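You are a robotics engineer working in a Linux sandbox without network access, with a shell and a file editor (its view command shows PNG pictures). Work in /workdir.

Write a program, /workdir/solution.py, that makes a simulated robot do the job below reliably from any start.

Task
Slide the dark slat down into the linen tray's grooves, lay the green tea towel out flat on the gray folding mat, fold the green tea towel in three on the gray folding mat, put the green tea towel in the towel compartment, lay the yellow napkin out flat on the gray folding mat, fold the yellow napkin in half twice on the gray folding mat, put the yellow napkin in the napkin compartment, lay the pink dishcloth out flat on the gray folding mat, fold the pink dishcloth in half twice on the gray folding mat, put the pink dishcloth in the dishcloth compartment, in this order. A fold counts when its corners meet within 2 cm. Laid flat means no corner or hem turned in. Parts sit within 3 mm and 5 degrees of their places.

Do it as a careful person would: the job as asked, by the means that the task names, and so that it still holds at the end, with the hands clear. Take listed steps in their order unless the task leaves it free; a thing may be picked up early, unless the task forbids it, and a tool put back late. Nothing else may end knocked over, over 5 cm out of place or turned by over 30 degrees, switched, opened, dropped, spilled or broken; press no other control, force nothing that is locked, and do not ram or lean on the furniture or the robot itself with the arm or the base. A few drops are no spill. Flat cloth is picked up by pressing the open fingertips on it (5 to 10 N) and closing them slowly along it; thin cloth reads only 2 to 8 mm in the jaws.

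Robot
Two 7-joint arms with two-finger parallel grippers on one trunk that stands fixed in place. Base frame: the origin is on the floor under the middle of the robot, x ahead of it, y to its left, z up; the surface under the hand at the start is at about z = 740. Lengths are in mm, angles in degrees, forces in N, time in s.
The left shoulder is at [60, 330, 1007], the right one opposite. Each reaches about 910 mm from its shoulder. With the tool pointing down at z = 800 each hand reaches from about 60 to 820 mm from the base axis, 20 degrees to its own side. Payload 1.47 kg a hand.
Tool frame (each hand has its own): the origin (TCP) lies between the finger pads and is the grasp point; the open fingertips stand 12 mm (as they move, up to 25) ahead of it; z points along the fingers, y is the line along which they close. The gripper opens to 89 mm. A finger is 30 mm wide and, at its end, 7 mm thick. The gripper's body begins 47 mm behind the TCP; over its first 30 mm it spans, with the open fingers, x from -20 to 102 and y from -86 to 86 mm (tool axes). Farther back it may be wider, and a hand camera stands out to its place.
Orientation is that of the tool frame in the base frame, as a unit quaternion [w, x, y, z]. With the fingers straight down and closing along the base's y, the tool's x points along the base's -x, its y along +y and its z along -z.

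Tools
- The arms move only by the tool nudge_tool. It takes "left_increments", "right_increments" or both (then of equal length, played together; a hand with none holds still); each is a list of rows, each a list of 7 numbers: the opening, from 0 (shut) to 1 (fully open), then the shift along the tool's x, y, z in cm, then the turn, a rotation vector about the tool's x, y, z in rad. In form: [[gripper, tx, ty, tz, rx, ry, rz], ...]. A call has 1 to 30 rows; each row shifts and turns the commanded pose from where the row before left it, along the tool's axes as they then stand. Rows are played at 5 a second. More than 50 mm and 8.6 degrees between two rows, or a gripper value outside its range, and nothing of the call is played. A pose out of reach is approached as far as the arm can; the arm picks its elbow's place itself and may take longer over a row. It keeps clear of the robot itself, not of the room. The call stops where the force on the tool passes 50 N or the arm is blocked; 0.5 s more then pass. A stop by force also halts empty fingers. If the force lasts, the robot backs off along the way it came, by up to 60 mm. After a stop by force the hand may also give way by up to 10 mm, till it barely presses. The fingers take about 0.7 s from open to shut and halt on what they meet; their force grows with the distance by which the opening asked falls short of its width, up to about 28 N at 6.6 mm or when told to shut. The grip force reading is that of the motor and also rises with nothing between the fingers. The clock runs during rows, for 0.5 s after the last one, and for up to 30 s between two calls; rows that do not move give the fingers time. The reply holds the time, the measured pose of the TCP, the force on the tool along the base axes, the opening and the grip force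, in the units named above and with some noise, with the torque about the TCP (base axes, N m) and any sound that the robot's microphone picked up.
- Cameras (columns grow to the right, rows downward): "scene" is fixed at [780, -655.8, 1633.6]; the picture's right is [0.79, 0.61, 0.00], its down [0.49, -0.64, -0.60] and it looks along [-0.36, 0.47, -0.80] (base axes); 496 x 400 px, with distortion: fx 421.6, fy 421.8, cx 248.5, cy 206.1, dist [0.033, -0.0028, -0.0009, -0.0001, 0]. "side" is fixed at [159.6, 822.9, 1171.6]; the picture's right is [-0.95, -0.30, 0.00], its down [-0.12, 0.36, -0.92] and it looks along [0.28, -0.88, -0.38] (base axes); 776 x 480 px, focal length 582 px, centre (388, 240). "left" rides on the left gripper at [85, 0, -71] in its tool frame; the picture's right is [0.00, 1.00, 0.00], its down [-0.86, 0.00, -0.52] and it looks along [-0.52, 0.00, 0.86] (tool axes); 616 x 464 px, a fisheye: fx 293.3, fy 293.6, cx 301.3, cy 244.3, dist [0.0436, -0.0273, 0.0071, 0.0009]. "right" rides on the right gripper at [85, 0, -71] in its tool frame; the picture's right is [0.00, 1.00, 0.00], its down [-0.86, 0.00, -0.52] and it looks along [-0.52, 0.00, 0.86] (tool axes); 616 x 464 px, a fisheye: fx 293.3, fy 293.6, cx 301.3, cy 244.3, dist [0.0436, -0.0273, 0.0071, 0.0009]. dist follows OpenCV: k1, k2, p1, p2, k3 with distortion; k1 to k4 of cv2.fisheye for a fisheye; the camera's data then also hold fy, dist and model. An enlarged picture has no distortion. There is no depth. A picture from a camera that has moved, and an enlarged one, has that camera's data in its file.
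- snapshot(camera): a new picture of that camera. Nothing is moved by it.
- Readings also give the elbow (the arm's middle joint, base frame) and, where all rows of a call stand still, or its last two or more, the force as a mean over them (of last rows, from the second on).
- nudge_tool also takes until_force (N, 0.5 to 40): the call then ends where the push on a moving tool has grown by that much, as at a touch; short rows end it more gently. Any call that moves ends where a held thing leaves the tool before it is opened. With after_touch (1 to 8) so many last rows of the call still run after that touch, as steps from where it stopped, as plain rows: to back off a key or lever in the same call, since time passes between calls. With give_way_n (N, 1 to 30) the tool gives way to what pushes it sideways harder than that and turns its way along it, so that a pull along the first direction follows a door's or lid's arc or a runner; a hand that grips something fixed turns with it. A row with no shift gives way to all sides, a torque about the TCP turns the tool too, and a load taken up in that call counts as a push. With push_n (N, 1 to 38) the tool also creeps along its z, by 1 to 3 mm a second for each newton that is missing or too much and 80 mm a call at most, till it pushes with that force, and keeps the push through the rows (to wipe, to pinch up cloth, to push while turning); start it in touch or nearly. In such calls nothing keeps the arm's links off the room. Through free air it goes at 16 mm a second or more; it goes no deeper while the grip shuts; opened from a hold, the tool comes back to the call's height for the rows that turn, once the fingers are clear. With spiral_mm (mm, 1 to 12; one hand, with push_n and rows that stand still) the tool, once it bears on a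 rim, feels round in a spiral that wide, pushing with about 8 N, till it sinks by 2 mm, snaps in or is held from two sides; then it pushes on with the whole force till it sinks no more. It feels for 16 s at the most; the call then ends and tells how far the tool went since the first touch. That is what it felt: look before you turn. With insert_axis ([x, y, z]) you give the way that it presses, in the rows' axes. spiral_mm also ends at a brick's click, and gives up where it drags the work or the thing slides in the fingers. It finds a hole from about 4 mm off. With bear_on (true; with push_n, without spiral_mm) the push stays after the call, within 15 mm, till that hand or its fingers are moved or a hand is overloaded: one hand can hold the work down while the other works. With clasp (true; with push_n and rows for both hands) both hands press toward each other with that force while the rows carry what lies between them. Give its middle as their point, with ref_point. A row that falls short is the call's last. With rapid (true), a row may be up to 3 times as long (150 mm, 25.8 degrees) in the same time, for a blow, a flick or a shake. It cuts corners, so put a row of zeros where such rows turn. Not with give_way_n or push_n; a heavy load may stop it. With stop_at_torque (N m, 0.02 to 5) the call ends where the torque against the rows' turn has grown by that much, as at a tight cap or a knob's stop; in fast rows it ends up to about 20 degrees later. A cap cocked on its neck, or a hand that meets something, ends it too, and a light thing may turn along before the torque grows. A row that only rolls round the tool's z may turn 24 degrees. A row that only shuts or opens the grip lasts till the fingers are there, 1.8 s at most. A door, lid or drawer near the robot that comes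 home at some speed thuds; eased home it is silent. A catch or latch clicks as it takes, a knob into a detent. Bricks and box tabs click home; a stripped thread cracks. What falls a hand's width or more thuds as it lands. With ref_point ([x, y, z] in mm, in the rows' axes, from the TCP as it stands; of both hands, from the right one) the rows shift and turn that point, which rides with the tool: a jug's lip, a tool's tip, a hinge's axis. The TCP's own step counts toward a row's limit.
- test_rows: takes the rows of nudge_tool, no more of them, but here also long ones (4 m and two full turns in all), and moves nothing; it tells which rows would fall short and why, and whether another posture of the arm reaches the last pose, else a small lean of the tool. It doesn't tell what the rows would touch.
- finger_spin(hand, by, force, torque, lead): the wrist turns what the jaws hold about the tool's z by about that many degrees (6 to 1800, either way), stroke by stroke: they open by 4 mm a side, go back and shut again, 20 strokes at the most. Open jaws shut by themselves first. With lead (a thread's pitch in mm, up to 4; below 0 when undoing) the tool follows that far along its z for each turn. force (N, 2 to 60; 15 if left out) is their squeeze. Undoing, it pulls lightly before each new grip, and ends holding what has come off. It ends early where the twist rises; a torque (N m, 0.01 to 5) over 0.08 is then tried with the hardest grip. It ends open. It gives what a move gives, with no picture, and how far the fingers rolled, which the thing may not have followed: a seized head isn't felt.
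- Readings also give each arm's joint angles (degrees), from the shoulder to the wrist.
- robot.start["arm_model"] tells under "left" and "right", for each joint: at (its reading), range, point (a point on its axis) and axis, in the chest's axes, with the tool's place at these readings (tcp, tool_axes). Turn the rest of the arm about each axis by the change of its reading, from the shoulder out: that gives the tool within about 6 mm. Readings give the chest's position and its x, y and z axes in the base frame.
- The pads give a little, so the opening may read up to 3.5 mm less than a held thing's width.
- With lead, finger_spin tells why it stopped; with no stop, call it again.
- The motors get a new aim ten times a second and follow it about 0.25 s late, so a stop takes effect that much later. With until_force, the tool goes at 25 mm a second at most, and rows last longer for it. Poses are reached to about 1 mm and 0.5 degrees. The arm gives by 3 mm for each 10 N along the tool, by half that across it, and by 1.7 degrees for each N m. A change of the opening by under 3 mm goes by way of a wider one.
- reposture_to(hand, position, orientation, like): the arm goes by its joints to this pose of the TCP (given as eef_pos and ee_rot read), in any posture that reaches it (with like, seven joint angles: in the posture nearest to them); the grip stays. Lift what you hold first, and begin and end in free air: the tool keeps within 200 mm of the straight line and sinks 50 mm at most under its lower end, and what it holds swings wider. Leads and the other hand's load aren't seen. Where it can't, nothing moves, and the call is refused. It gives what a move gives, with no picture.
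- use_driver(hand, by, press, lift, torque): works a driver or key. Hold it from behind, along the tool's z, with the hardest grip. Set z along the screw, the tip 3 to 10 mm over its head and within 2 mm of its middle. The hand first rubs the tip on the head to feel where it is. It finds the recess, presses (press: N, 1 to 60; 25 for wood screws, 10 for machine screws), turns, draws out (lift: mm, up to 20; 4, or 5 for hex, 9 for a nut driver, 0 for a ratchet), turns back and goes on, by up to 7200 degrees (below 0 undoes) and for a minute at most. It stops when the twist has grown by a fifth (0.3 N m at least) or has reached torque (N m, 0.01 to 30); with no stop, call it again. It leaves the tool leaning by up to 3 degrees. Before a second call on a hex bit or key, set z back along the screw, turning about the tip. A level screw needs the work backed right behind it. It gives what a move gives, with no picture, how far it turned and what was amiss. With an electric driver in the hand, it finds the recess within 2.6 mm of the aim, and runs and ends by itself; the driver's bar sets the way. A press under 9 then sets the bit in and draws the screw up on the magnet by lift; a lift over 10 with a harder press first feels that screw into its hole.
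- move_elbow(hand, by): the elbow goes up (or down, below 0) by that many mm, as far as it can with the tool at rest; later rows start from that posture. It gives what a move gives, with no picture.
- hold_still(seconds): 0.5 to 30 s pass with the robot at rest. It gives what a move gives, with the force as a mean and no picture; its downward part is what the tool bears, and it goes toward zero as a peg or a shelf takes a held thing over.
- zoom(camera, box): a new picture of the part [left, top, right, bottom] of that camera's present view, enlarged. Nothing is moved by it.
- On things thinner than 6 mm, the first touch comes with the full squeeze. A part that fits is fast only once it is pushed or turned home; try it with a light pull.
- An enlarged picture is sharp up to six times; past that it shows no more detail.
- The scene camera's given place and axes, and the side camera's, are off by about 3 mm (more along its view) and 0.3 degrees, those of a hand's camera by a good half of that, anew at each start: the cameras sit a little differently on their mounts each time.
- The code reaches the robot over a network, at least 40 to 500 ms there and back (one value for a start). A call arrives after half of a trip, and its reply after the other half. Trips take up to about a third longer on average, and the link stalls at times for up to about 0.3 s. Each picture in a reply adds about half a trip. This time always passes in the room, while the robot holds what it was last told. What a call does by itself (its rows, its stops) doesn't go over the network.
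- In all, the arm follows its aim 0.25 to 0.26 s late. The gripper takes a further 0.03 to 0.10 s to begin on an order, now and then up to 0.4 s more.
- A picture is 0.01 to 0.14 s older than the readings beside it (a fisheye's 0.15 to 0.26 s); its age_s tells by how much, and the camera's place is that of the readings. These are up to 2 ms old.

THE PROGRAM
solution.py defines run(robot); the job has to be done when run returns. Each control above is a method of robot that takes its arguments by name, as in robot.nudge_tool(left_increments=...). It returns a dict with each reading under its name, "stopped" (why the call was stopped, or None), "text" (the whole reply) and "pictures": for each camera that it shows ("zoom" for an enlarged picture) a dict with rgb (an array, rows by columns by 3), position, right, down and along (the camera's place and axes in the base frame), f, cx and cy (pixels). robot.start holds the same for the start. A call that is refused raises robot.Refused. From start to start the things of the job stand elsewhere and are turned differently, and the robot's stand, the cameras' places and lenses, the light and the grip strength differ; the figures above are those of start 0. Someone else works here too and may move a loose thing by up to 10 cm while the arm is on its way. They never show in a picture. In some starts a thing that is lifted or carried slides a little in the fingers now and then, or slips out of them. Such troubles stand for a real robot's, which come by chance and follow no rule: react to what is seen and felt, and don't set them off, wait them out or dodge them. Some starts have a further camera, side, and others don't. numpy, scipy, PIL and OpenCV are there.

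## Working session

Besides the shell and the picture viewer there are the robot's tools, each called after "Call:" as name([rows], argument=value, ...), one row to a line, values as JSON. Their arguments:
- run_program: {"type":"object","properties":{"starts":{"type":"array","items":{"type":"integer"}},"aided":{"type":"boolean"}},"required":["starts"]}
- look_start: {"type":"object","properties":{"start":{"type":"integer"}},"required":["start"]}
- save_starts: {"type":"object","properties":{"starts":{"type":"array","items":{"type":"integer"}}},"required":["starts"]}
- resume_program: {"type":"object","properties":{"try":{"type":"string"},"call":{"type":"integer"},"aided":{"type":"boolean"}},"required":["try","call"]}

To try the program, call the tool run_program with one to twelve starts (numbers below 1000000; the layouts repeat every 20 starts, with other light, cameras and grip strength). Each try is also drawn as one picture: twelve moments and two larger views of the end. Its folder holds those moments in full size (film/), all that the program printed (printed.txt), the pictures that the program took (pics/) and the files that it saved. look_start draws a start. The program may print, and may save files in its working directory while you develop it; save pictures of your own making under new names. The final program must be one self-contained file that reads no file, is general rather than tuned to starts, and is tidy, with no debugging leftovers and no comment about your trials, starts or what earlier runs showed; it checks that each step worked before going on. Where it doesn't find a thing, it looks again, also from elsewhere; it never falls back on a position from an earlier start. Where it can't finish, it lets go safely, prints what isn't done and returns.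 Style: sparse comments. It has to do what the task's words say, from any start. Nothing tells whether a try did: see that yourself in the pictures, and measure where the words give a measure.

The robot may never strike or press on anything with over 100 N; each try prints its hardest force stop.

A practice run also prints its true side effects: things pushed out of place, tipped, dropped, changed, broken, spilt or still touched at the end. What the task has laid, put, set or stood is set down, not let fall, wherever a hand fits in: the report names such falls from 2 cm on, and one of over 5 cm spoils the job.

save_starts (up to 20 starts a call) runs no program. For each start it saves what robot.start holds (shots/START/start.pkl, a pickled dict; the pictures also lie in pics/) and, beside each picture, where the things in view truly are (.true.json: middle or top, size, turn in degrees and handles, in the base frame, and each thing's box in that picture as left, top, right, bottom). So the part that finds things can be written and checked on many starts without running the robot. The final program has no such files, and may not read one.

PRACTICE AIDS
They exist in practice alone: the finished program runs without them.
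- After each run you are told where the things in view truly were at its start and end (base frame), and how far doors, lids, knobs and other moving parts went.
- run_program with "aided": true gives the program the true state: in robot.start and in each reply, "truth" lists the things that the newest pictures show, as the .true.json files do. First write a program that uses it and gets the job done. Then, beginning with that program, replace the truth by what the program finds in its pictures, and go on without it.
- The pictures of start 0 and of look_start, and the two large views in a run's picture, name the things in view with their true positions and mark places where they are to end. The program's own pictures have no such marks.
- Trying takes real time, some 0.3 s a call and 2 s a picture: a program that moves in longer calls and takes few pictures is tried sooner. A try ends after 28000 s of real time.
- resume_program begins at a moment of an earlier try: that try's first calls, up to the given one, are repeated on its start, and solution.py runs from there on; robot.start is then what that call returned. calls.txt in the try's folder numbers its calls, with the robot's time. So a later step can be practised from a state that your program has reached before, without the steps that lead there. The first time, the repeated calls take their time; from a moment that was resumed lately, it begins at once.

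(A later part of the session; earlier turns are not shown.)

```bash
cd /workdir; sed -n 1,420p dev/p7_cloth.py
```

```text
class Stage(NamedTuple):
    """A step, and the size that it leaves, across and along the mat, with how far each may be under and over."""
    step: object
    deep: tuple
    wide: tuple
    loose: int  # the corner of the outline at which the top layer has a corner of its own
    smooth: bool = False  # whether the top must show no hem or kink far inside the outline


class Cloth:
    """One cloth's way from its heap over the mat into its compartment."""
    FLAP, SWEEP = 12.0, 10.0  # cloth left outside a pinch on a hem, and the inward sweep that turns it out
    PLEAT, HEM = 36.0, 15.0  # cloth gathered along a hem, and how far from the hem

    def __init__(self, bench, name):
        self.bench, self.rig, self.mat, self.name = bench, bench.rig, bench.mat, name
        self.fingers = Fingers(bench)
        self.length, self.width = CLOTHS[name]
        self.oblong = self.length > self.width
        self.stages = self.stages_for(self.width, self.length)
        self.place = None  # where to look for it
        self.let_go = None  # where the two hands last let go of it
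        self.areas = []  # what it covered before each lay with two hands since it was last trailed
        self.lays = self.mends = 0  # lays since it was last flat, and those of them that left it nearly flat
        self.tried = []  # corners that were wiped since the last lay
        self.misses = [0] * 4  # how often each stage was turned down

    def stages_for(self, deep, wide):
        """Layers that miss each other make the outline larger than a true fold's; a pleat only makes it smaller."""
        deep, wide = max(deep, self.width - 2), max(wide, self.length - 2)
        if self.oblong:
            return [Stage(self.fold_in_three, (deep, -12, 19), (wide / 3, -14, 20), 3),
                    Stage(self.stow, (wide / 3, -17, 20), (deep, -22, 19), 2)]
        half = (deep + wide) / 4
        return [Stage(self.halve, (half, -13, 9), (2 * half, -9, 14), 3),
                Stage(self.quarter, (half, -14, 11), (half, -10, 12), 3, True),
                Stage(self.stow, (half, -15, 12), (half, -15, 12), 1, True)]

    def put_away(self):
        """Works till the cloth lies folded in its compartment; every step is checked and redone if need be."""
        expected, setbacks = [0], 0
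        for _ in range(90):
            try:
                shape = self.look()
                done = next((n for n in expected if self.has_reached(shape, n)), None)
                log("STATE", self.name, done, round(self.rig.last["time_s"]))  # DEV
                if done == len(self.stages):
                    self.save("STOWED")  # DEV
                    return True
                if expected[0]: self.close_up(shape)  # DEV
                if self.rig.last["time_s"] > DEV_LIMIT: break  # DEV
                goal, expected = expected[0], [0] if done is None else sorted({done + 1, done, 0}, reverse=True)
                self.misses[goal] += done != goal
                if done is None:
                    self.flatten(shape, goal)
                else:
                    if done == 0:
                        sides = self.sides(shape)
                        self.stages = self.stages_for(sides[:2].mean(), sides[2:].mean())
                    self.lays, self.mends, self.areas, self.tried, self.let_go = 0, 0, [], [], None
                    self.stages[done].step(shape)
                setbacks = 0
            except Setback as e:
                log("SETBACK", e); print(round(self.rig.last["time_s"]), self.name, str(e)[:70])  # DEV
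                self.put_down()
                setbacks += 1
                if setbacks == 6:
                    break
        return False

    def keep_stowed(self):
        """Looks whether the cloth is still in its compartment, and puts it away again if it is not."""
        box = self.bench.compartment(self.name)
        self.place = box.xy
        return box.covers(self.look().line, 8).all() or self.put_away()

    def look(self):
        bench, rig = self.bench, self.rig
        for attempt in range(4):
            if self.place is None:
                bench.overview(attempt)
                masks = [(plan.cloth_mask(self.name), plan) for plan in bench.plans]
                mask, plan = max(masks, key=lambda m: m[0].sum())
                if not mask.any():
                    continue
                self.place = plan.place(ndimage.center_of_mass(mask))
            hand = "left" if self.place[1] > 60 else "right"
            rig.travel({hand: bench.above(hand, self.place), OTHER[hand]: bench.parked(OTHER[hand])}, rest=1)
            view = bench.view(hand)
            for h in HANDS:
                rig.tidy_arm(h)
            plan = Plan(view, self.place + [30, 0], (460, 680), MAT_Z + 2)
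            mask = plan.cloth_mask(self.name)
            self.shot = plan, hand, view[0]  # DEV
            if not mask.any():
                self.place = None
                continue
            shape = Shape(plan, mask)
            log("LOOK", self.name, "area", shape.area, shape.whole, shape.quad.lengths.round(), "misfit %.1f" % shape.quad.misfit, shape.quad.gaps[:, 0].round(), shape.quad.centre.round(), "yaw %.0f" % wrap(bearing(shape.quad.sides[0]), 90))  # DEV
            if shape.whole and dist(shape.centre, self.place) < 190 or attempt > 1:
                bench.recheck_tray(view)
                return shape
            self.place = shape.centre
        raise Setback("the cloth is not in sight")

    def sides(self, shape):
        """The lengths of the outline's two sides across the mat and of its two sides along it."""
        c = shape.quad.facing(self.mat.yaw)
        return np.linalg.norm(c[[0, 1, 0, 2]] - c[[3, 2, 1, 3]], axis=1)

    def lacks(self, shape):
        """How much each side, counter-clockwise from the far one, is too short for the flat cloth."""
        excess = self.sides(shape) - np.repeat([self.width, self.length], 2)
        return (np.clip(max(excess[:2].mean(), excess[2:].mean()), -3, 3) - excess)[[2, 1, 3, 0]]

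    def is_flat(self, shape):
        quad, lacks, slack = shape.quad, self.lacks(shape), max(self.mends - 8, 0) ** 2 / 3
        return -12 < lacks.min() and lacks.max() < 9 + slack and max(quad.misfit, quad.ears.max()) < 10 + slack \
            and shape.area > (0.92 - slack / 300) * self.length * self.width and self.mat.covers(quad.corners, 10).all()

    def has_reached(self, shape, stage):
        """Whether the cloth lies as it should after so many steps; none is flat."""
        if not stage:
            return self.is_flat(shape)
        quad, goal, slack = shape.quad, self.stages[stage - 1], min(self.misses[stage], 4)
        size, under, over = np.repeat([goal.deep, goal.wide], 2, axis=0).T
        excess = self.sides(shape) - size
        log("EXCESS", stage, excess.round(1), "seams", shape.seams(19), shape.seams(22), "slack", slack)  # DEV
        if stage == len(self.stages):
            placed = self.bench.compartment(self.name).covers(shape.line, 4).all()
        else:
            placed = self.mat.covers(quad.corners, 16).all()
        return placed and quad.misfit < 15 + slack and (under - slack < excess).all() and (excess < over + slack).all() \
            and not (goal.smooth and shape.seams(19 + slack) > 70)

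    def put_down(self):
        """Lays on the mat whatever still hangs from a hand, and frees the hands."""
        rig = self.rig
        self.let_go = None
        holding = [h for h in HANDS if rig.aim[h].w < 1 and rig.width(h) > 0.6 and rig.aim[h].z > RIM_Z + 15]
        try:
            if holding:
                return self.trail_from(max(holding, key=lambda h: rig.aim[h].x))
        except Setback:
            for h in holding:
                rig.move({h: rig.aim[h].but(xy=self.mat.xy, z=MAT_Z + 60)} if rig.width(h) > 0.6 else {h: rig.aim[h]})
        self.bench.withdraw()

    # Laying flat

    def flatten(self, shape, missed):
        """One step toward flat; `missed` is the stage that the last step should have reached."""
        self.place, share = self.mat.xy, shape.area / (self.length * self.width)
        if self.oblong and missed == 1 and shape.quad.misfit < 25 and share < 0.5:
            return self.unfold(shape)
        for corner, inward, reach in self.tucks(shape) if share > 0.88 else ():
            if all(dist(corner, before) > 60 for before in self.tried):
                self.tried.append(corner)
                return self.turn_out(corner, inward, reach)
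        self.lays, self.mends = self.lays + 1, self.mends + (share > 0.85)
        stuck = len(self.areas) > 1 and share < min(1.05 * max(self.areas[-2:]), 0.8) \
            and self.areas[-1] < 1.05 * self.areas[-2]
        pair, over = None, share > 0.85 and self.mends % 4 == 0  # what stays tucked under is brought to the top
        if not stuck and self.mat.covers(shape.centre, 20):
            pair = self.best_pair(shape, [*self.pair_options(shape, share), *self.side_options(shape, share)], over)
        self.let_go, self.tried, self.areas = None, [], self.areas + [share] if pair else []
        if pair:
            return self.lay_by_pair(*pair, over)
        self.drag(shape, shape.quad.facing(self.mat.yaw)[self.stages[missed - 1].loose] if missed else None)

    def tucks(self, shape):
        """Corners that may be turned in, or end a hem that is: the place, the way inward and how far it may reach."""
        c, lacks = shape.quad.facing(self.mat.yaw), self.lacks(shape)
        if lacks.max() > 9 and self.mends % 4 not in (1, 3) or lacks.max() > 9 and self.mends < 3:
            return
        for ear, corner in sorted(zip(shape.quad.ears, shape.quad.corners.tolist()), reverse=True):
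            if 10 <= ear < 38:
                turn = 45 + 90 * math.floor((bearing(shape.centre - corner) - self.mat.yaw) / 90)
                yield np.array(corner), heading(self.mat.yaw + turn), min(2 * ear + 22, 84)
        for k in np.flatnonzero(lacks > 9):
            along = unit(c[(k + 1) % 4] - c[k])
            for corner, inward in ((c[k], along), (c[(k + 1) % 4], -along)):
                yield corner + perp(along) * 16, inward, min(lacks[k] + 35, 84)

    def turn_out(self, corner, inward, reach):
        """Wipes a corner outward, in case something lies turned in on top."""
        hold = easiest([Hold({hand: corner + inward * reach}, bearing(-inward)) for hand in HANDS], [])
        self.save("wipe %.0f" % reach, hold.spots.values())  # DEV
        (hand, grip), = hold.grips(0).items()
        self.fingers.wipe(hand, grip, -inward, reach)

    def unfold(self, shape):
        """Draws the top layer of a cloth that is folded in three back out."""
        way = self.mat.yaw - 90
        y = self.mat.local(shape.quad.facing(way)[2:].mean(0))[1]
        end = self.mat.at(4, max(y - self.length + 45, -180))[:2]
        hold = self.take_crease(shape, way, 0.72, self.PLEAT, [(end, way)])
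        self.lay(hold, [hold.poses(hold.centre, MAT_Z + 60, hold.way),
                        hold.poses(end - heading(way) * 90, MAT_Z + 70, way)], end, way)
        self.fingers.smooth_open({h: heading(way) for h in HANDS}, self.PLEAT + 10)

    def finger_room(self, shape, pose):
        """How far the open fingers stay from everything but this cloth."""
        ridge = heading(pose.yaw)
        prints = np.array([pose.xy + ridge * a + perp(ridge) * b * (pose.w / 2 + 8)
                           for a in (-15, 0, 15) for b in (-1, 0, 1)])
        if self.bench.tray.covers(pose.xy):
            return 10.0 if any(box.covers(prints, -7).all() for box in self.bench.compartments()) else -50.0
        return min(shape.plan.sample(shape.room, prints).min(), 5 - self.bench.overlap(pose))

    def drag(self, shape, loose):
        """Picks the cloth up by its best corner, a loose one if that is known, and trails it onto the mat."""
        spots = [(0.25 + t.squareness, t.at + t.inward * (18 + self.FLAP), -t.inward) for t in shape.tips]
        for i in range(0, len(shape.line), 40):
            out = -perp(unit(shape.line[(i + 12) % len(shape.line)] - shape.line[i - 12]))
            spots.append((0.0, shape.line[i] - out * 28, out))
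        options = []
        for (worth, spot, out), hand in itertools.product(spots, HANDS):
            hold = Hold({hand: spot}, bearing(out))
            strain = hold.suit([])
            if strain < math.inf and self.mat.local(spot)[0] > -155:
                crowded = max(8 - self.finger_room(shape, hold.grips(36)[hand]), 0)
                worth += loose is not None and dist(spot, loose) < 55
                options.append((worth - strain / 100 - crowded / 8 + SIDE[hand] * (spot[1] - self.mat.xy[1]) / 2000, hold))
        if not options:
            raise Setback("the cloth is out of reach")
        hold = max(options, key=lambda option: option[0])[1]
        self.save("drag", hold.spots.values())  # DEV
        self.fingers.pinch(hold.grips(36))
        self.rig.go(hold.poses(hold.centre, MAT_Z + 0.6 * math.hypot(self.length, self.width), hold.way))
        self.trail(hold)

    def trail_from(self, hand):
        """Lets go with the other hand and trails the cloth with this one."""
        rig, other = self.rig, OTHER[hand]
        rig.go({other: rig.aim[other].but(w=40, up=3)}, rest=2)
        rig.travel({other: self.bench.parked(other, 190).but(up=70)})
        hold = Hold({hand: rig.aim[hand].xy}, self.mat.yaw - 90 * SIDE[hand])
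        hold.base[hand] = rig.aim[hand].yaw - hold.line
        self.trail(hold)

    def trail(self, hold):
        hand = hold.hands[0]
        way, hang = self.mat.yaw - 90 * SIDE[hand], math.hypot(self.length, self.width) - 30
        end = self.mat.xy + heading(way) * min(hang / 2 - 15, 205)
        start = end - heading(way) * (hang + (10 if self.oblong else 50))
        hold.steer(start, end, way)
        self.place = self.mat.xy
        self.rig.travel({OTHER[hand]: self.bench.parked(OTHER[hand], 150)})
        self.lay(hold, self.entry(hold, start, way, hang), end, way)
        self.fingers.smooth_open({hand: heading(way)}, 44)

    def spot_at(self, tip, toward):
        """Where and along which bearing to pinch a tip whose hem should run that way."""
        k = int(np.argmax(np.dot(tip.edges, toward)))
        edge = tip.edges[k]
        if tip.squareness > 0.3 and edge @ toward > 0.85:
            return tip.at + edge * (self.PLEAT / 2 + self.FLAP) + perp(edge) * (1 - 2 * k) * self.HEM, bearing(edge)
        return tip.at + unit(tip.inward + 0.5 * toward) * (24 + self.FLAP), bearing(toward)

    def held_before(self, spots):
        return self.let_go is not None and all(np.linalg.norm(self.let_go - s, axis=1).min() < 55 for s in spots)

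    def pair_options(self, shape, share):
        """Pairs of pinches: worth, spots, bearings to close along and, if they seem to span a hem, its outer side."""
        diagonal = math.hypot(self.length, self.width)
        for a, b in itertools.permutations(shape.tips, 2):
            chord, span = unit(b.at - a.at), dist(a.at, b.at)
            spots, along = zip(self.spot_at(a, chord), self.spot_at(b, -chord))
            again = self.held_before(spots)
            k, short = int(np.argmax(np.dot(a.edges, chord))), 1 - span / self.length
            skew = wrap(bearing(a.edges[k]) - bearing(chord))
            fit = math.exp(-(short / (0.2 if short > 0 else 0.09)) ** 2 - (skew / 24) ** 2)
            mate = b.squareness * (np.dot(b.edges, -chord).max() > 0.85)
            out, worth = perp(chord) * (2 * k - 1), a.squareness * fit * (1.4 + 0.8 * mate) * (0.25 if again else 1)
            if self.oblong and worth > 0.2 and share < 0.8:
                worth *= np.clip(0.35 + 3.5 * shape.weave(a.at, b.at, -out), 0.3, 1.3)
            yield worth, spots, along, bearing(out)
            if span > 0.68 * diagonal and not again:
                # Off the diagonal, so that a square's other two corners do not come to lie on each other.
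                k = int(np.argmax(a.runs))
                aside = 0 if self.oblong or a.squareness < 0.3 else min(a.runs[k] - 10, 75)
                if aside > 35:
                    spots = a.at + a.edges[k] * aside + perp(a.edges[k]) * (1 - 2 * k) * 20, spots[1]
                yield 0.2 + 0.35 * span / diagonal + 0.1 * a.squareness + aside / 1000, spots, along, None

    def side_options(self, shape, share):
        """Pairs of pinches at the ends of the long sides of a cloth that is nearly flat."""
        for corner, side, gaps in zip(shape.quad.corners, shape.quad.sides, shape.quad.gaps):
            along, inward = unit(side), perp(unit(side))
            hem = (shape.line[np.abs((shape.line - corner) @ inward - self.HEM) < 8] - corner) @ along
            if share > 0.78 and len(hem) and abs(np.ptp(hem) - self.length + 15) < 35 and np.median(gaps) < 6:
                inset = self.PLEAT / 2 + self.FLAP
                spots = [corner + inward * self.HEM + along * end for end in (hem.min() + inset, hem.max() - inset)]
                worth = (1.1 - min(gaps.max(), 40) / 150) * (0.4 if self.held_before(spots) else 1)
                yield worth, spots, [bearing(along)] * 2, bearing(-inward)

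    def best_pair(self, shape, options, over):
        best, choice = 0.25, None
        for worth, spots, along, out in sorted(options, key=lambda option: -option[0])[:8]:
            if worth < best or self.mat.local(spots)[:, 0].min() < -150 or dist(*spots) < 145:
                continue
            for hold in Hold.pairs(spots, (out or 0.0) + 180 * over, along):
                hold = hold if out is not None else Hold(hold.spots, hold.line - 90, dict(zip(HANDS, [hold.line] * 2)))
                way = self.mat.yaw + 90 + hold.flip
                value = worth - hold.suit([(centre, way) for centre in self.course(hold, way, out is not None)]) / 200
                if value > best and min(self.finger_room(shape, p) for p in hold.grips(self.PLEAT).values()) > -12:
                    best, choice = value, (hold, way, out is not None)
        if choice: self.save("%.1f %d %s" % (best, choice[1], "over" if over else "hem" if choice[2] else "diag"), choice[0].spots.values())  # DEV
        return choice

    def course(self, hold, way, hem):
        """Where the held line starts and ends when the cloth is laid across the mat."""
        half, front = MAT_SIZE[0] / 2, self.width / 2 - self.HEM if hem else 85
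        x, y = 4 if self.oblong else -3, np.clip(MAT_SIZE[1] / 2 - hold.gap / 2 - 55, 0, 60)
        if abs(wrap(way - self.mat.yaw)) < 90:
            return self.mat.at(-half - 40, y)[:2], self.mat.at(x + front, y)[:2]
        return self.mat.at(half + 39, y)[:2], self.mat.at(x - front, y)[:2]

    def stretch(self, hold, centre, z, way, limit):
        """Moves the hands apart till the cloth between them is taut; one that will not open is pulled harder."""
        pull = 7 if self.lays > 8 and not self.mends else 2.5
        taut = self.rig.move(hold.poses(centre, z, way, gap=max(limit, hold.gap + 20)), step=6, until_force=pull)
        hold.gap = dist(self.rig.aim["left"].xy, self.rig.aim["right"].xy) - 3
        log("STRETCH", round(hold.gap), pull, bool(taut), self.rig.width("left"), self.rig.width("right"))  # DEV
        self.fingers.check(HANDS)

    def lay_by_pair(self, hold, way, hem, over):
        """Lifts the cloth by two points, stretches it and draws it across the mat; a turned hem is not pressed."""
        rig, grips = self.rig, hold.grips(self.PLEAT)
        roomy = hold.gap > 168 + 22 * abs(heading(hold.line)[0])
        self.fingers.pinch(grips, pushes={h: hold.inward(h, p) for h, p in grips.items()} if roomy else None)
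        hold.gap = dist(rig.aim["left"].xy, rig.aim["right"].xy) - 4
        z, centre = MAT_Z + self.width, self.mat.at(-6, np.clip(self.mat.local(hold.centre)[1], 0, 60))[:2]
        rig.go(track(hold.poses(hold.centre, MAT_Z + 70, hold.way), hold.poses(centre, z, way)))
        self.fingers.check(HANDS)
        self.stretch(hold, centre, z, way, math.hypot(self.length, self.width) - 60)
        if hold.gap > self.length - 2 * self.FLAP - 36:
            hem, way, hold.flip = False, self.mat.yaw, -90
        start, end = self.course(hold, way, hem)
        ahead, hang = heading(way), self.width - 25
        at = lambda centre, height, **how: hold.poses(centre, MAT_Z + height, way, **how)
        if ahead @ self.mat.axes[:2, 0] > 0:
            entry = at(start, hang + 25, lean=-25 * ahead), at(start, hang - 35, lean=-25 * ahead)
        else:
            entry = at(start, hang + 60), at(start + ahead * 15, hang - 10)
        self.lay(hold, entry, end, way, 0 if over else self.SWEEP, 16 if over else 7)
        self.let_go = np.array([rig.aim[h].xy for h in HANDS])
        if over:
            return rig.go({h: [p.but(w=36), p.but(w=36, up=5), p.but(w=36, up=80)] for h, p in rig.aim.items()}, least=2)
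        stroke = 1 + 2 * self.SWEEP / (self.PLEAT + 6)
        self.fingers.smooth_open({h: -stroke * hold.inward(h, rig.aim[h]) for h in HANDS}, self.PLEAT + 6)

    def entry(self, hold, start, way, hang):
        """Two stages that bring the low end of hanging cloth down on the mat, trailing."""
        return (hold.poses(start, MAT_Z + hang + 22, way),
                hold.poses(start + heading(way) * min(70, hang / 2), MAT_Z + hang - min(30, hang / 6), way))

    def lay(self, hold, entry, end, way, sweep=0.0, height=7.0):
        """Draws hanging cloth down onto the mat, its low end first; a last sweep inward turns the corners out."""
        self.rig.go(entry[0], rest=1)
        self.fingers.check(hold.hands)
        low = lambda up, gap: {h: p.but(up=sag(p)) for h, p in hold.poses(end, MAT_Z + up, way, gap, level=True).items()}
        last = [low(9 + sweep, None), low(5, hold.gap - 2 * sweep)] if sweep else [low(height, None)]
        self.rig.go(track(entry[1], hold.poses(end - heading(way) * 35, MAT_Z + 30 + sweep, way), *last),
                    step=[35, 40, 20, 7])

    # Folding and stowing

    def take_crease(self, shape, way, share, ridge, goals):
        """Pinches both ends of the line that lies that share of the cloth from its back; the front stays put."""
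        c = shape.quad.facing(way)
        a, b = c[3] + (c[0] - c[3]) * share, c[2] + (c[1] - c[2]) * share
        along = unit(b - a)
        self.save("crease", [a, b])  # DEV
        hold = easiest(Hold.pairs([a + along * 20, b - along * 20], bearing(-perp(along))), goals)
        self.fingers.pinch(hold.grips(ridge, -1.5), pushes={h: heading(hold.way) for h in HANDS}, force=10)
        hold.centre, hold.gap = hold.centre + heading(hold.way) * ridge / 2, hold.gap + 3
        return hold

    def drop_crease(self, way, layers):
        self.let_go = np.array([self.rig.aim[h].xy for h in HANDS])
        self.place = self.let_go.mean(0) - heading(way) * 45
        self.fingers.tip_over(HANDS, way, layers)

    def fold_in_three(self, shape):
        """Carries the line a third from the back to the front edge; the cloth falls into three layers."""
        way, ridge = self.mat.yaw + 90, 44.0
        c = shape.quad.facing(way)
        front, rise = (c[0] + c[1]) / 2, self.sides(shape)[2:].mean() / 3 - ridge / 2
        hold = self.take_crease(shape, way, 1 / 3, ridge, [(front, way)])
        at = lambda on, up: hold.poses(hold.centre + heading(hold.way) * on, MAT_Z + up, hold.way)
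        self.rig.go(track(at(18, 55), at(rise - 22, rise), at(rise + 8, rise + 2)), rest=1)
        self.fingers.check(HANDS)
        self.rig.go(track(at(1.5 * rise, 0.8 * rise), at(1.83 * rise, 0.4 * rise), at(2 * rise + 2, 11)), step=25, rest=1)
        self.drop_crease(hold.way, 3)

    def halve(self, shape):
        """Lifts the cloth by its middle line, so that the halves hang together, and lays it down again."""
        way, ridge = self.mat.yaw, 56.0
        hang, y = (self.length - ridge) / 2, np.clip(self.mat.local(shape.centre)[1], 20, 70)
        hold = self.take_crease(shape, way, 0.5, ridge, [(self.mat.at(x, y)[:2], way) for x in (-185, 35)])
        at = lambda x, up, lean: hold.poses(self.mat.at(x, y)[:2], MAT_Z + up, way, lean=-lean * heading(way))
        lifted = hold.poses(hold.centre - heading(hold.way) * ridge / 2, MAT_Z + hang + 40, hold.way)
        self.rig.go(track(lifted, at(-170, hang + 40, 22), at(-185, hang + 30, 25)), step=[45, 40, 10], rest=2)
        self.fingers.check(HANDS)
        self.rig.go(track(at(-100, hang - 15, 25), at(0, 28, 25), at(35, 9, 30)), step=[30, 35, 15], rest=1)
        self.drop_crease(way, 2)

    def take_edge(self, shape, hand, side, layers, bite, goal):
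        """Shoves an edge into a ridge, which catches every layer; gives the hold and the length that is left."""
        edge, out, length = shape.edge(side, 16)
        room = min(self.mat.room(edge + perp(out) * aside, out) for aside in (15, -15))
        opening = bite + float(np.clip(room - 9, -8, 5))
        hold = easiest([Hold({hand: edge - out * (bite - opening / 2)}, bearing(out))], [goal])
        self.save("edge %.0f" % bite, hold.spots.values())  # DEV
        self.fingers.pinch(hold.grips(opening, (2.0 + layers) * 48 / bite), layers, {hand: -out})
        hold.centre = edge - out * bite
```

```bash
cd /workdir; sed -n 420,500p dev/p7_cloth.py; cat dev/p8_run.py
```

```text
        hold.centre = edge - out * bite
        return hold, length - bite

    def quarter(self, shape):
        """Folds the strip's left end over to its right end, with the hems rather than the creases in line."""
        c, bite = shape.quad.facing(self.mat.yaw - 90), 48.0
        hems = [min(width, self.width / 2 + 2) - width / 2 for width in (dist(c[0], c[1]), dist(c[2], c[3]))]
        far, back = (c[0] + c[1]) / 2 + unit(c[1] - c[0]) * 0.7 * (hems[0] - hems[1]), bearing(perp(c[1] - c[0]))
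        hold, _ = self.take_edge(shape, "right", self.mat.yaw + 90, 2, bite, (far, back))
        start, end = hold.centre, far + heading(back) * (bite - 8)
        arc = [hold.poses(start + (end - start) * (1 - math.cos(t * math.pi)) / 2,
                          MAT_Z + 9 + 4 * t + 0.45 * dist(start, end) * math.sin(t * math.pi),
                          hold.way + t * wrap(back - hold.way), level=True) for t in np.linspace(0, 1, 9)]
        self.rig.go(track(*arc), step=25, rest=1)
        self.fingers.check(hold.hands)
        self.place = end
        self.fingers.tip_over(hold.hands, back + 180, 4, 44)
        self.iron(self.look())

    def iron(self, shape):
        """Wipes the hem that the fingers have kinked down onto the right edge."""
        c = shape.quad.facing(self.mat.yaw - 90)
        way = -perp(unit(c[1] - c[0]))
        self.close_up(shape); self.save("iron")  # DEV
        for share in (0.83, 0.17):
            spot = c[0] + (c[1] - c[0]) * share - way * 64
            if self.mat.covers(spot):
                hold = easiest([Hold({"right": spot}, bearing(way))], [])
                self.fingers.wipe("right", hold.grips(0, -1.5)["right"], way, 68, 4)

    def stow(self, shape):
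        """Takes the folded cloth by its near hems and draws it over the rim into its compartment."""
        box = self.bench.compartment(self.name)
        hand = "left" if box.xy[1] > 60 else "right"
        if self.oblong:
            way, wall, layers, bite, lean = box.yaw + 90, box.size[1] / 2, 3, 64.0, 35
        else:
            way, wall, layers, bite, lean = box.yaw, box.size[0] / 2, 4, 52.0, 22
        side = self.mat.yaw + 180
        side = VAR.get("side", side); bite = VAR.get("bite", bite)  # DEV
        if "way" in VAR: way = VAR["way"]; box = Box.level(self.mat.at(0, 30)[:2], TRAY_FLOOR, box.yaw, box.size)  # DEV
        hold, hang = self.take_edge(shape, hand, side, layers, bite, (box.xy, way))
        ahead, top = heading(way), RIM_Z + hang + 25
        at = lambda along, z, lean=0.0: hold.poses(box.xy + ahead * along, z, way, lean=lean * ahead)
        peeled = hold.centre - heading(hold.way) * (0.75 * hang - bite / 2)
        start, end = -wall - WALL - 8, (hang - bite) / 2 + 6
        self.rig.go(track(hold.poses(peeled, MAT_Z + 0.8 * hang + 20, hold.way), hold.poses(peeled, top, hold.way),
                          at(start, top)), rest=1)
        self.fingers.check(hold.hands)
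        self.place = box.xy
        self.rig.go(track(at(start, top - 48), at(start + 0.65 * hang, RIM_Z + 0.6 * hang - 10),
                          at(end - 30, RIM_Z + 14, lean / 2), at(end, TRAY_FLOOR + 12, lean)), step=25, rest=1)
        self.fingers.roll_out([hand], way, 26, VAR.get("stroke", bite / 2 - 10))

    def save(self, text, spots=()):  # DEV
        plan = self.shot[0]; im = np.clip(plan.rgb, 0, 255).astype(np.uint8)[:, :, ::-1].copy()  # DEV
        for q in spots: cv2.circle(im, tuple(int(v) for v in plan.cell(q)[::-1]), 7, (0, 0, 255), 2)  # DEV
        cv2.putText(im, "%d %s" % (len(SAVED), text), (5, 50), 0, 1.4, (255, 0, 0), 3)  # DEV
        cv2.imwrite("top%02d.jpg" % len(SAVED), im); log("SAVE", len(SAVED), text); SAVED.append(text)  # DEV
        if text == "STOWED": self.close_up(None)  # DEV

    def close_up(self, shape):  # DEV
        if shape is not None and shape.area > 0.65 * self.length * self.width: return  # DEV
        at = self.place if shape is None else shape.centre; u, v = project(self.shot[2], [*at, 745]); r = 125 if self.oblong or shape is not None and shape.area > 0.35 * self.length * self.width else 70  # DEV
        z = self.rig.robot.zoom(camera=self.shot[1], box=[int(max(u - r, 0)), int(max(v - r, 0)), int(min(u + r, 615)), int(min(v + r, 463))])["pictures"]["zoom"]  # DEV
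        cv2.imwrite("near%02d_%s.jpg" % (len(SAVED), "end" if shape is None else "fold"), z["rgb"][:, :, ::-1])  # DEV


NAMES = {"green": "green tea towel", "yellow": "yellow napkin", "pink": "pink dishcloth"}
SAVED, VAR, DEV_LIMIT = [], {}, 2500  # DEV


def run(robot):
    rig = Rig(robot)
    bench = Bench(rig)
    jobs = [("sliding the slat into the grooves", Slat(bench).install)]
    jobs += [("folding and putting away the " + NAMES[name], lambda name=name: Cloth(bench, name).put_away())
             for name in CLOTHS]
    jobs += [("the last look at the tray", lambda: all(Cloth(bench, name).keep_stowed() for name in [*CLOTHS][:-1]))]
    try:
        bench.survey()
        while jobs and jobs[0][1]():
            print(round(rig.last["time_s"]), "done", jobs[0][0][-12:])  # DEV
            jobs.pop(0)
    except (Setback, robot.Refused) as e:
        print("Stopped:", e)
    rig.move({h: [p.but(w=max(p.w, 40), up=2), p.but(w=max(p.w, 40), z=max(p.z, 900)), bench.parked(h).but(w=FULL_OPEN)]
              for h, p in rig.aim.items()})
    for what, _ in jobs:
        print("Not done:", what)
```

```bash
cd /workdir; cat dev/p1_rig.py dev/p3_hold.py
```

```text
import itertools
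import math
from typing import NamedTuple

import cv2
import numpy as np
from scipy import ndimage, optimize
from scipy.spatial.transform import Rotation

HANDS = ("left", "right")
SIDE = {"left": 1, "right": -1}
OTHER = {"left": "right", "right": "left"}
SHOULDER = {"left": np.array([60.0, 330.0, 1007.0]), "right": np.array([60.0, -330.0, 1007.0])}
FULL_OPEN = 89.0
TIP = 24.3  # shut fingertips ahead of the TCP
TABLE_Z = 740.0
MAT_Z = 743.0
TRAY_FLOOR = 746.0
RIM_Z = 782.0
MAT_SIZE = (290.0, 500.0, 3.0)
TRAY_SIZE = (192.0, 714.0, 42.0)
SLAT_SIZE = (174.0, 8.0, 50.0)
WALL = 8.0
CLOTHS = {"green": (416.0, 270.0), "yellow": (260.0, 260.0), "pink": (256.0, 256.0)}


def unit(v):
    v = np.asarray(v, float)
    return v / (np.linalg.norm(v) + 1e-12)


def heading(degrees):
    return np.array([math.cos(math.radians(degrees)), math.sin(math.radians(degrees))])


def bearing(v):
    return math.degrees(math.atan2(v[1], v[0]))


def perp(v):
    return np.array([-v[1], v[0]])


def dist(a, b):
    return float(np.linalg.norm(np.subtract(a, b)))


def wrap(degrees, period=360.0):
    return (degrees + period / 2) % period - period / 2


def tip_lead(width):
    """How much farther the fingertips stand out at this opening than when shut."""
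    return math.sqrt(55.0 ** 2 - (width / 2 - 9.0) ** 2) - 54.26


class Pose(NamedTuple):
    """Place of the shut fingertips, turn about the vertical, lean of the fingers, opening."""
    x: float
    y: float
    z: float
    yaw: float
    lx: float = 0.0
    ly: float = 0.0
    w: float = 0.0

    @property
    def xy(self):
        return np.array([self.x, self.y])

    @property
    def lean(self):
        return np.array([self.lx, self.ly])

    def but(self, xy=None, lean=None, up=0.0, **fields):
        if xy is not None:
            fields.update(x=xy[0], y=xy[1])
        if lean is not None:
            fields.update(lx=lean[0], ly=lean[1])
        fields["z"] = fields.get("z", self.z) + up
        return self._replace(**fields)

    def frame(self):
        c, s = heading(self.yaw)
        axes = cv2.Rodrigues(np.radians([self.ly, -self.lx, 0.0]))[0] @ [[-c, -s, 0], [-s, c, 0], [0, 0, -1]]
        return np.array(self[:3]) - TIP * axes[:, 2], axes


def pose_of(tcp, axes, width, near_yaw):
    z = axes[:, 2]
    lean = unit(z[:2]) * math.degrees(math.acos(np.clip(-z[2], -1, 1)))
    upright = Rotation.from_rotvec([-lean[1], lean[0], 0.0], degrees=True).as_matrix() @ axes
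    yaw = near_yaw + wrap(bearing(-upright[:, 0]) - near_yaw)
    return Pose(*(tcp + TIP * z), yaw, *lean, width)


def stretch_of(hand, pose):
    """Distance from the shoulder to the wrist at this pose."""
    tcp, axes = pose.frame()
    z = axes[:, 2]
    flange = tcp - 247.0 * z - SHOULDER[hand]
    along = flange @ z
    return math.hypot(along, np.linalg.norm(flange - along * z) - 76.0)


def reaching(hand, pose, axis=None):
    """The pose, leaning (only along axis, if given) so that the arm is neither overstretched nor doubled up."""
    away = unit(pose.xy - SHOULDER[hand][:2])
    if axis is not None:
        away = axis * np.sign(axis @ away)
    for _ in range(24):
        stretch = stretch_of(hand, pose)
        if stretch > 632:
            pose = pose.but(lean=pose.lean + 2 * away)
        elif stretch < 238 and pose.lean @ away > -23:
            pose = pose.but(lean=pose.lean - 2 * away)
        else:
            break
    return pose


def wrist_turn(hand, xy, yaw):
    """Roughly how far the last joint is from its middle, with the fingers pointing down."""
    return yaw - SIDE[hand] * 180.0 - bearing(np.subtract(xy, SHOULDER[hand][:2]))


class Setback(Exception):
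    """A step went wrong in a way that a new look and a new try may mend."""


class Rig:
    """Moves the hands through waypoints and keeps their commanded poses."""

    def __init__(self, robot):
        self.robot = robot
        self.last = robot.start
        self.aim = {h: Pose(0, 0, 0, 0, w=self.width(h)) for h in HANDS}
        self.aim = {h: self.measured(h) for h in HANDS}

    def width(self, hand):
        return self.last[hand + "_width"]

    def force(self, hand):
        return np.array(self.last.get(hand + "_mean force", self.last[hand + "_force"]), float)

    def measured(self, hand):
        tcp, (w, x, y, z) = np.array(self.last[hand + "_eef_pos"], float), self.last[hand + "_ee_rot"]
        rough_yaw = SIDE[hand] * self.last[hand + "_joint angles"][6] - wrist_turn(hand, tcp[:2], 0.0)
        return pose_of(tcp, Rotation.from_quat([x, y, z, w]).as_matrix(), self.aim[hand].w, rough_yaw)

    def plan(self, paths, step, turn, least):
        """Cuts the waypoints into poses, one a row, in step for both hands."""
        chain = {h: [self.aim[h]] for h in paths}
        for i in range(max(map(len, paths.values()))):
            ends = {h: (np.array(chain[h][-1], float), np.array(p[min(i, len(p) - 1)], float))
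                    for h, p in paths.items()}
            pace = step[i] if isinstance(step, (list, tuple)) else step
            count = least
            for a, b in ends.values():
                swing = abs(b[3] - a[3]) + dist(a[4:6], b[4:6])
                shift = dist(a[:3], b[:3]) + TIP * math.radians(dist(a[4:6], b[4:6]))
                count = max(count, math.ceil(shift / pace), math.ceil(swing / turn))
            for h, (a, b) in ends.items():
                chain[h] += [Pose(*(a + (b - a) * k / count)) for k in range(1, count + 1)]
        return chain

    @staticmethod
    def rows(chain):
        frames = [p.frame() for p in chain]
        return [[float(np.clip(p.w / FULL_OPEN, 0, 1)), *(r0.T @ (p1 - p0) / 10).tolist(),
                 *Rotation.from_matrix(r0.T @ r1).as_rotvec().tolist()]
                for p, (p0, r0), (p1, r1) in zip(chain[1:], frames, frames[1:])]

    def move(self, paths, step=45.0, turn=8.0, least=1, rest=0, **options):
        """Plays waypoints (a pose or a list for each hand); gives the reason if it ended early."""
        paths = {h: [reaching(h, q) for q in ([p] if isinstance(p, Pose) else p)] for h, p in paths.items()}
        chain = {h: c + c[-1:] * rest for h, c in self.plan(paths, step, turn, least).items()}
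        for first in range(0, len(next(iter(chain.values()))) - 1, 30):
            part = {h: c[first:first + 31] for h, c in chain.items()}
            self.last = self.robot.nudge_tool(**{h + "_increments": self.rows(c) for h, c in part.items()}, **options)
            why = self.last["stopped"]
            self.aim.update({h: c[-1] for h, c in part.items()})
            if not why and self.astray(part):
                self.trace(part, "astray")  # DEV
                self.last = self.robot.hold_still(seconds=0.6)
                if self.astray(part):
                    self.trace(part, "astray")  # DEV
                    self.aim.update({h: self.measured(h) for h in part if np.linalg.norm(self.force(h)) < 6})
                    return "a hand could not get to its place"
            self.trace(part, why)  # DEV
            if why:
                for h, c in part.items():
                    self.aim[h] = self.on_path(h, c) if "row's line" in why else self.measured(h)
                return why
        return None

    def on_path(self, hand, chain):
        steps = np.linspace(np.array(chain[:-1], float), np.array(chain[1:], float), 30).reshape(-1, 7)
        return Pose(*steps[np.argmin(np.linalg.norm(steps[:, :3] - self.measured(hand)[:3], axis=1))])

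    def astray(self, hands):
        return any(dist(self.measured(h)[:3], self.aim[h][:3]) > 14
                   or abs(self.measured(h).yaw - self.aim[h].yaw) > 6 for h in hands)

    def tidy_arm(self, hand):
        """Brings an elbow that has swung far round back to the top."""
        if abs(self.last[hand + "_joint angles"][2]) < 42:
            return
        p = self.aim[hand]
        tcp, axes = p.frame()
        x, y, z, w = Rotation.from_matrix(axes).as_quat()
        like = [-SIDE[hand] * bearing(p.xy - SHOULDER[hand][:2]), -20, 0, 130, 0, 70,
                SIDE[hand] * wrist_turn(hand, p.xy, p.yaw)]
        try:
            self.last = self.robot.reposture_to(hand=hand, position=tcp.tolist(), orientation=[w, x, y, z], like=like)
        except self.robot.Refused as e:
            log("REFUSED", e)  # DEV
            return
        self.trace({hand: [p]}, "reposture")  # DEV
        if self.astray([hand]):
            self.aim[hand] = self.measured(hand)

    def go(self, paths, **how):
        why = self.move(paths, **how)
        if why:
            raise Setback(why)

    def reach(self, hand, pose, step):
        """An exact move through free air: what the arm falls short is made up."""
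        for _ in range(3):
            self.go({hand: pose}, step=step, rest=1)
            self.aim[hand] = pose.but(**dict(zip("xyz", self.measured(hand))))
            if dist(self.aim[hand][:3], pose[:3]) < 0.9:
                break

    def travel(self, paths, rest=0):
        """A quick move of empty hands through free air."""
        self.go(paths, step=70.0, turn=20.0, rest=rest, rapid=True)
        for h in paths if rest else ():
            aim, seen = np.array(self.aim[h]), np.array(self.measured(h))
            if dist(aim[:3], seen[:3]) > 2.5 or dist(aim[3:6], seen[3:6]) > 0.7:
                self.aim[h] = Pose(*(aim + 0.8 * (seen - aim)))

    def snapshot(self, camera):
        return self.robot.snapshot(camera=camera)["pictures"][camera]

    def trace(self, part, why):  # DEV
        r = self.last  # DEV
        out = []  # DEV
        for h, c in part.items():  # DEV
            m = self.measured(h)  # DEV
            out.append("%s %s err %s F %s w %.1f q %s" % (h[0], np.round(c[-1]).astype(int).tolist(), np.round(np.subtract(m[:4], c[-1][:4]), 1).tolist(), self.force(h).round(1).tolist(), self.width(h), np.round(r[h + "_joint angles"]).astype(int).tolist()))  # DEV
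        log("  %.1f n%d" % (r["time_s"], len(c) - 1), " | ".join(out), (why or "") and "STOP " + why + " // " + " / ".join(l for l in r["text"].split("\n") if not l.startswith(("left_", "right_", "chest", "time"))))  # DEV


def log(*a):  # DEV
    LOG.write(" ".join(str(x) for x in a) + "\n"); LOG.flush()  # DEV
LOG = open("log.txt", "w")  # DEV


# Balls that enclose a hand: tool x, tool y, height above the fingertips, radius.
BULK = np.array([[0, 0, 85, 45], [0, 25, 105, 40], [0, -25, 105, 40], [0, 0, 150, 45],
                 [85, 0, 95, 22], [0, 0, 200, 52], [0, 0, 265, 55]], float)


def clearance(poses):
    left, right = (tcp + (BULK[:, :3] * [1, 1, -1] + [0, 0, TIP]) @ axes.T
                   for tcp, axes in (p.frame() for p in poses.values()))
    return (np.linalg.norm(left[:, None] - right, axis=2) - BULK[:, 3:] - BULK[:, 3]).min()


def sag(pose):
    """How much lower than their middle the leaning fingertips reach."""
    ridge = heading(pose.yaw)
    return np.abs(np.sin(np.radians([pose.lean @ ridge, pose.lean @ perp(ridge)]))) @ [15.0, pose.w / 2]


def track(*stages):
    return {h: [stage[h] for stage in stages] for h in stages[0]}


def crossed(places):
    """Whether the nearer hand is so far on the other's side that the arms would meet."""
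    return len(places) == 2 and any(
        SIDE[h] * p[1] < -190 and p[0] < places[OTHER[h]][0] + 40 and SIDE[h] * (p[1] - places[OTHER[h]][1]) < 130
        for h, p in places.items())


class Hold:
    """One or two pinches on a line of a cloth; `way` is the bearing from the cloth's body toward that line.

    The fingers close across the line, or else along the given bearings, which run roughly along it."""

    def __init__(self, spots, way, along=None):
        self.spots, self.hands, self.offset = spots, list(spots), 90 if along else 0
        self.centre = np.mean(list(spots.values()), axis=0)
        self.gap, self.line, self.base = 0.0, way + 90, {}
        if len(spots) == 2:
            self.gap = dist(*spots.values())
            self.line = 90 + wrap(bearing(spots["left"] - spots["right"]) - 90)
        self.flip = math.copysign(90, wrap(way - self.line))
        self.way = self.line + self.flip
        self.twist = {h: float(np.clip(wrap(along[h] - self.line, 180), -45, 45)) if along else 0.0 for h in spots}

    @classmethod
    def pairs(cls, spots, way, along=None):
        """Both ways to share two spots between the hands."""
        return [cls({h: spots[i] for h, i in zip(HANDS, order)}, way,
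                    along and {h: along[i] for h, i in zip(HANDS, order)}) for order in ((0, 1), (1, 0))]

    def line_for(self, way):
        near = 90 if self.gap else self.line
        return near + wrap(way - self.flip - near)

    def places(self, centre, line, gap=None):
        half = heading(line) * (self.gap if gap is None else gap) / 2
        return {h: centre + SIDE[h] * half for h in self.hands}

    def suit(self, goals, level=True):
        """Turns the hands so that the wrists can follow to the goals (centre, way); gives the strain of that."""
        stages = [(self.spots, self.line)]
        stages += [(self.places(centre, self.line_for(way)), self.line_for(way)) for centre, way in goals]
        if self.gap and any(abs(line - 90) > 110 or crossed(places) for places, line in stages):
            return math.inf
        turns = [[(max(abs(wrist_turn(h, places[h], line + base)) for places, line in stages), base)
                  for base in range(self.offset - 720, 721, 180)] for h in self.hands]
        best = math.inf, None
        for choice in itertools.product(*(sorted(t)[:2] for t in turns)):
            self.base = {h: base for h, (_, base) in zip(self.hands, choice)}
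            turn, poses = max(choice)[0], self.grips(44, level=level)
            if poses and turn < 160:
                strain = max(turn - 100, 0) ** 2 / 20 + turn / 20
                strain += sum(np.linalg.norm(p.lean) * (3 if 0 < self.gap < 120 else 0.5)
                              + 4 * max(230 - stretch_of(h, p), 0) for h, p in poses.items())
                best = min(best, (strain, self.base), key=lambda option: option[0])
        self.base = best[1]
        reach = max(dist(xy, SHOULDER[h][:2]) for places, _ in stages for h, xy in places.items())
        return best[0] + 0.3 * max(reach - 700, 0) + 0.1 * abs(stages[-1][1] - self.line)

    def steer(self, start, end, way):
        """For one hand: of the turn toward that way, keeps as much as the wrist can make from start to end."""
        hand = self.hands[0]
        first, last = (wrist_turn(hand, xy, self.line_for(way) + self.base[hand]) for xy in (start, end))
        turn, room = (first + last) / 2, 145 - abs(last - first) / 2
        self.base[hand] += float(np.clip(wrap(turn), -room, room)) - turn

    def inward(self, hand, pose):
        """The direction along the held line from this hand toward the other."""
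        return -SIDE[hand] * heading(pose.yaw - self.base[hand])

    def apart(self, poses, level, least=0):
        """Leans the hands away from each other till they are clear; None if that is not enough."""
        for tilt in range(least, 27, 2):
            out = {}
            for h, p in poses.items():
                out[h] = reaching(h, p.but(lean=p.lean + self.inward(h, p) * tilt), heading(p.yaw) if level else None)
            if not self.gap or clearance(out) > 14:
                return out
        return None

    def grips(self, opening, lean=0.0, level=True):
        for share in (1.0, 0.6, 0.3, 0.0):
            poses = {h: Pose(*xy, MAT_Z, self.line + share * self.twist[h] + self.base[h],
                             *(-lean * heading(self.way)), opening) for h, xy in self.spots.items()}
            if share and any(abs(wrist_turn(h, p.xy, p.yaw)) > 140 for h, p in poses.items()):
                continue
            poses = self.apart(poses, level)
            if poses:
                return poses
        return None

    def poses(self, centre, z, way, gap=None, lean=(0.0, 0.0), level=False):
        line = self.line_for(way)
        places = self.places(centre, line, gap)
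        forearm = round(np.clip((185 - self.gap) / 8, 0, 5) * abs(heading(line)[0])) if self.gap else 0
        poses = self.apart({h: Pose(*xy, z, line + self.base[h], *lean) for h, xy in places.items()}, level, forearm)
        if not poses:
            raise Setback("the hands would meet")
        return poses


def easiest(holds, goals, level=True):
    """The hold that strains the arms least on the way to the goals."""
    strains = [hold.suit(goals, level) for hold in holds]
    if min(strains) == math.inf:
        raise Setback("the hands cannot reach round the cloth")
    return holds[int(np.argmin(strains))]
```

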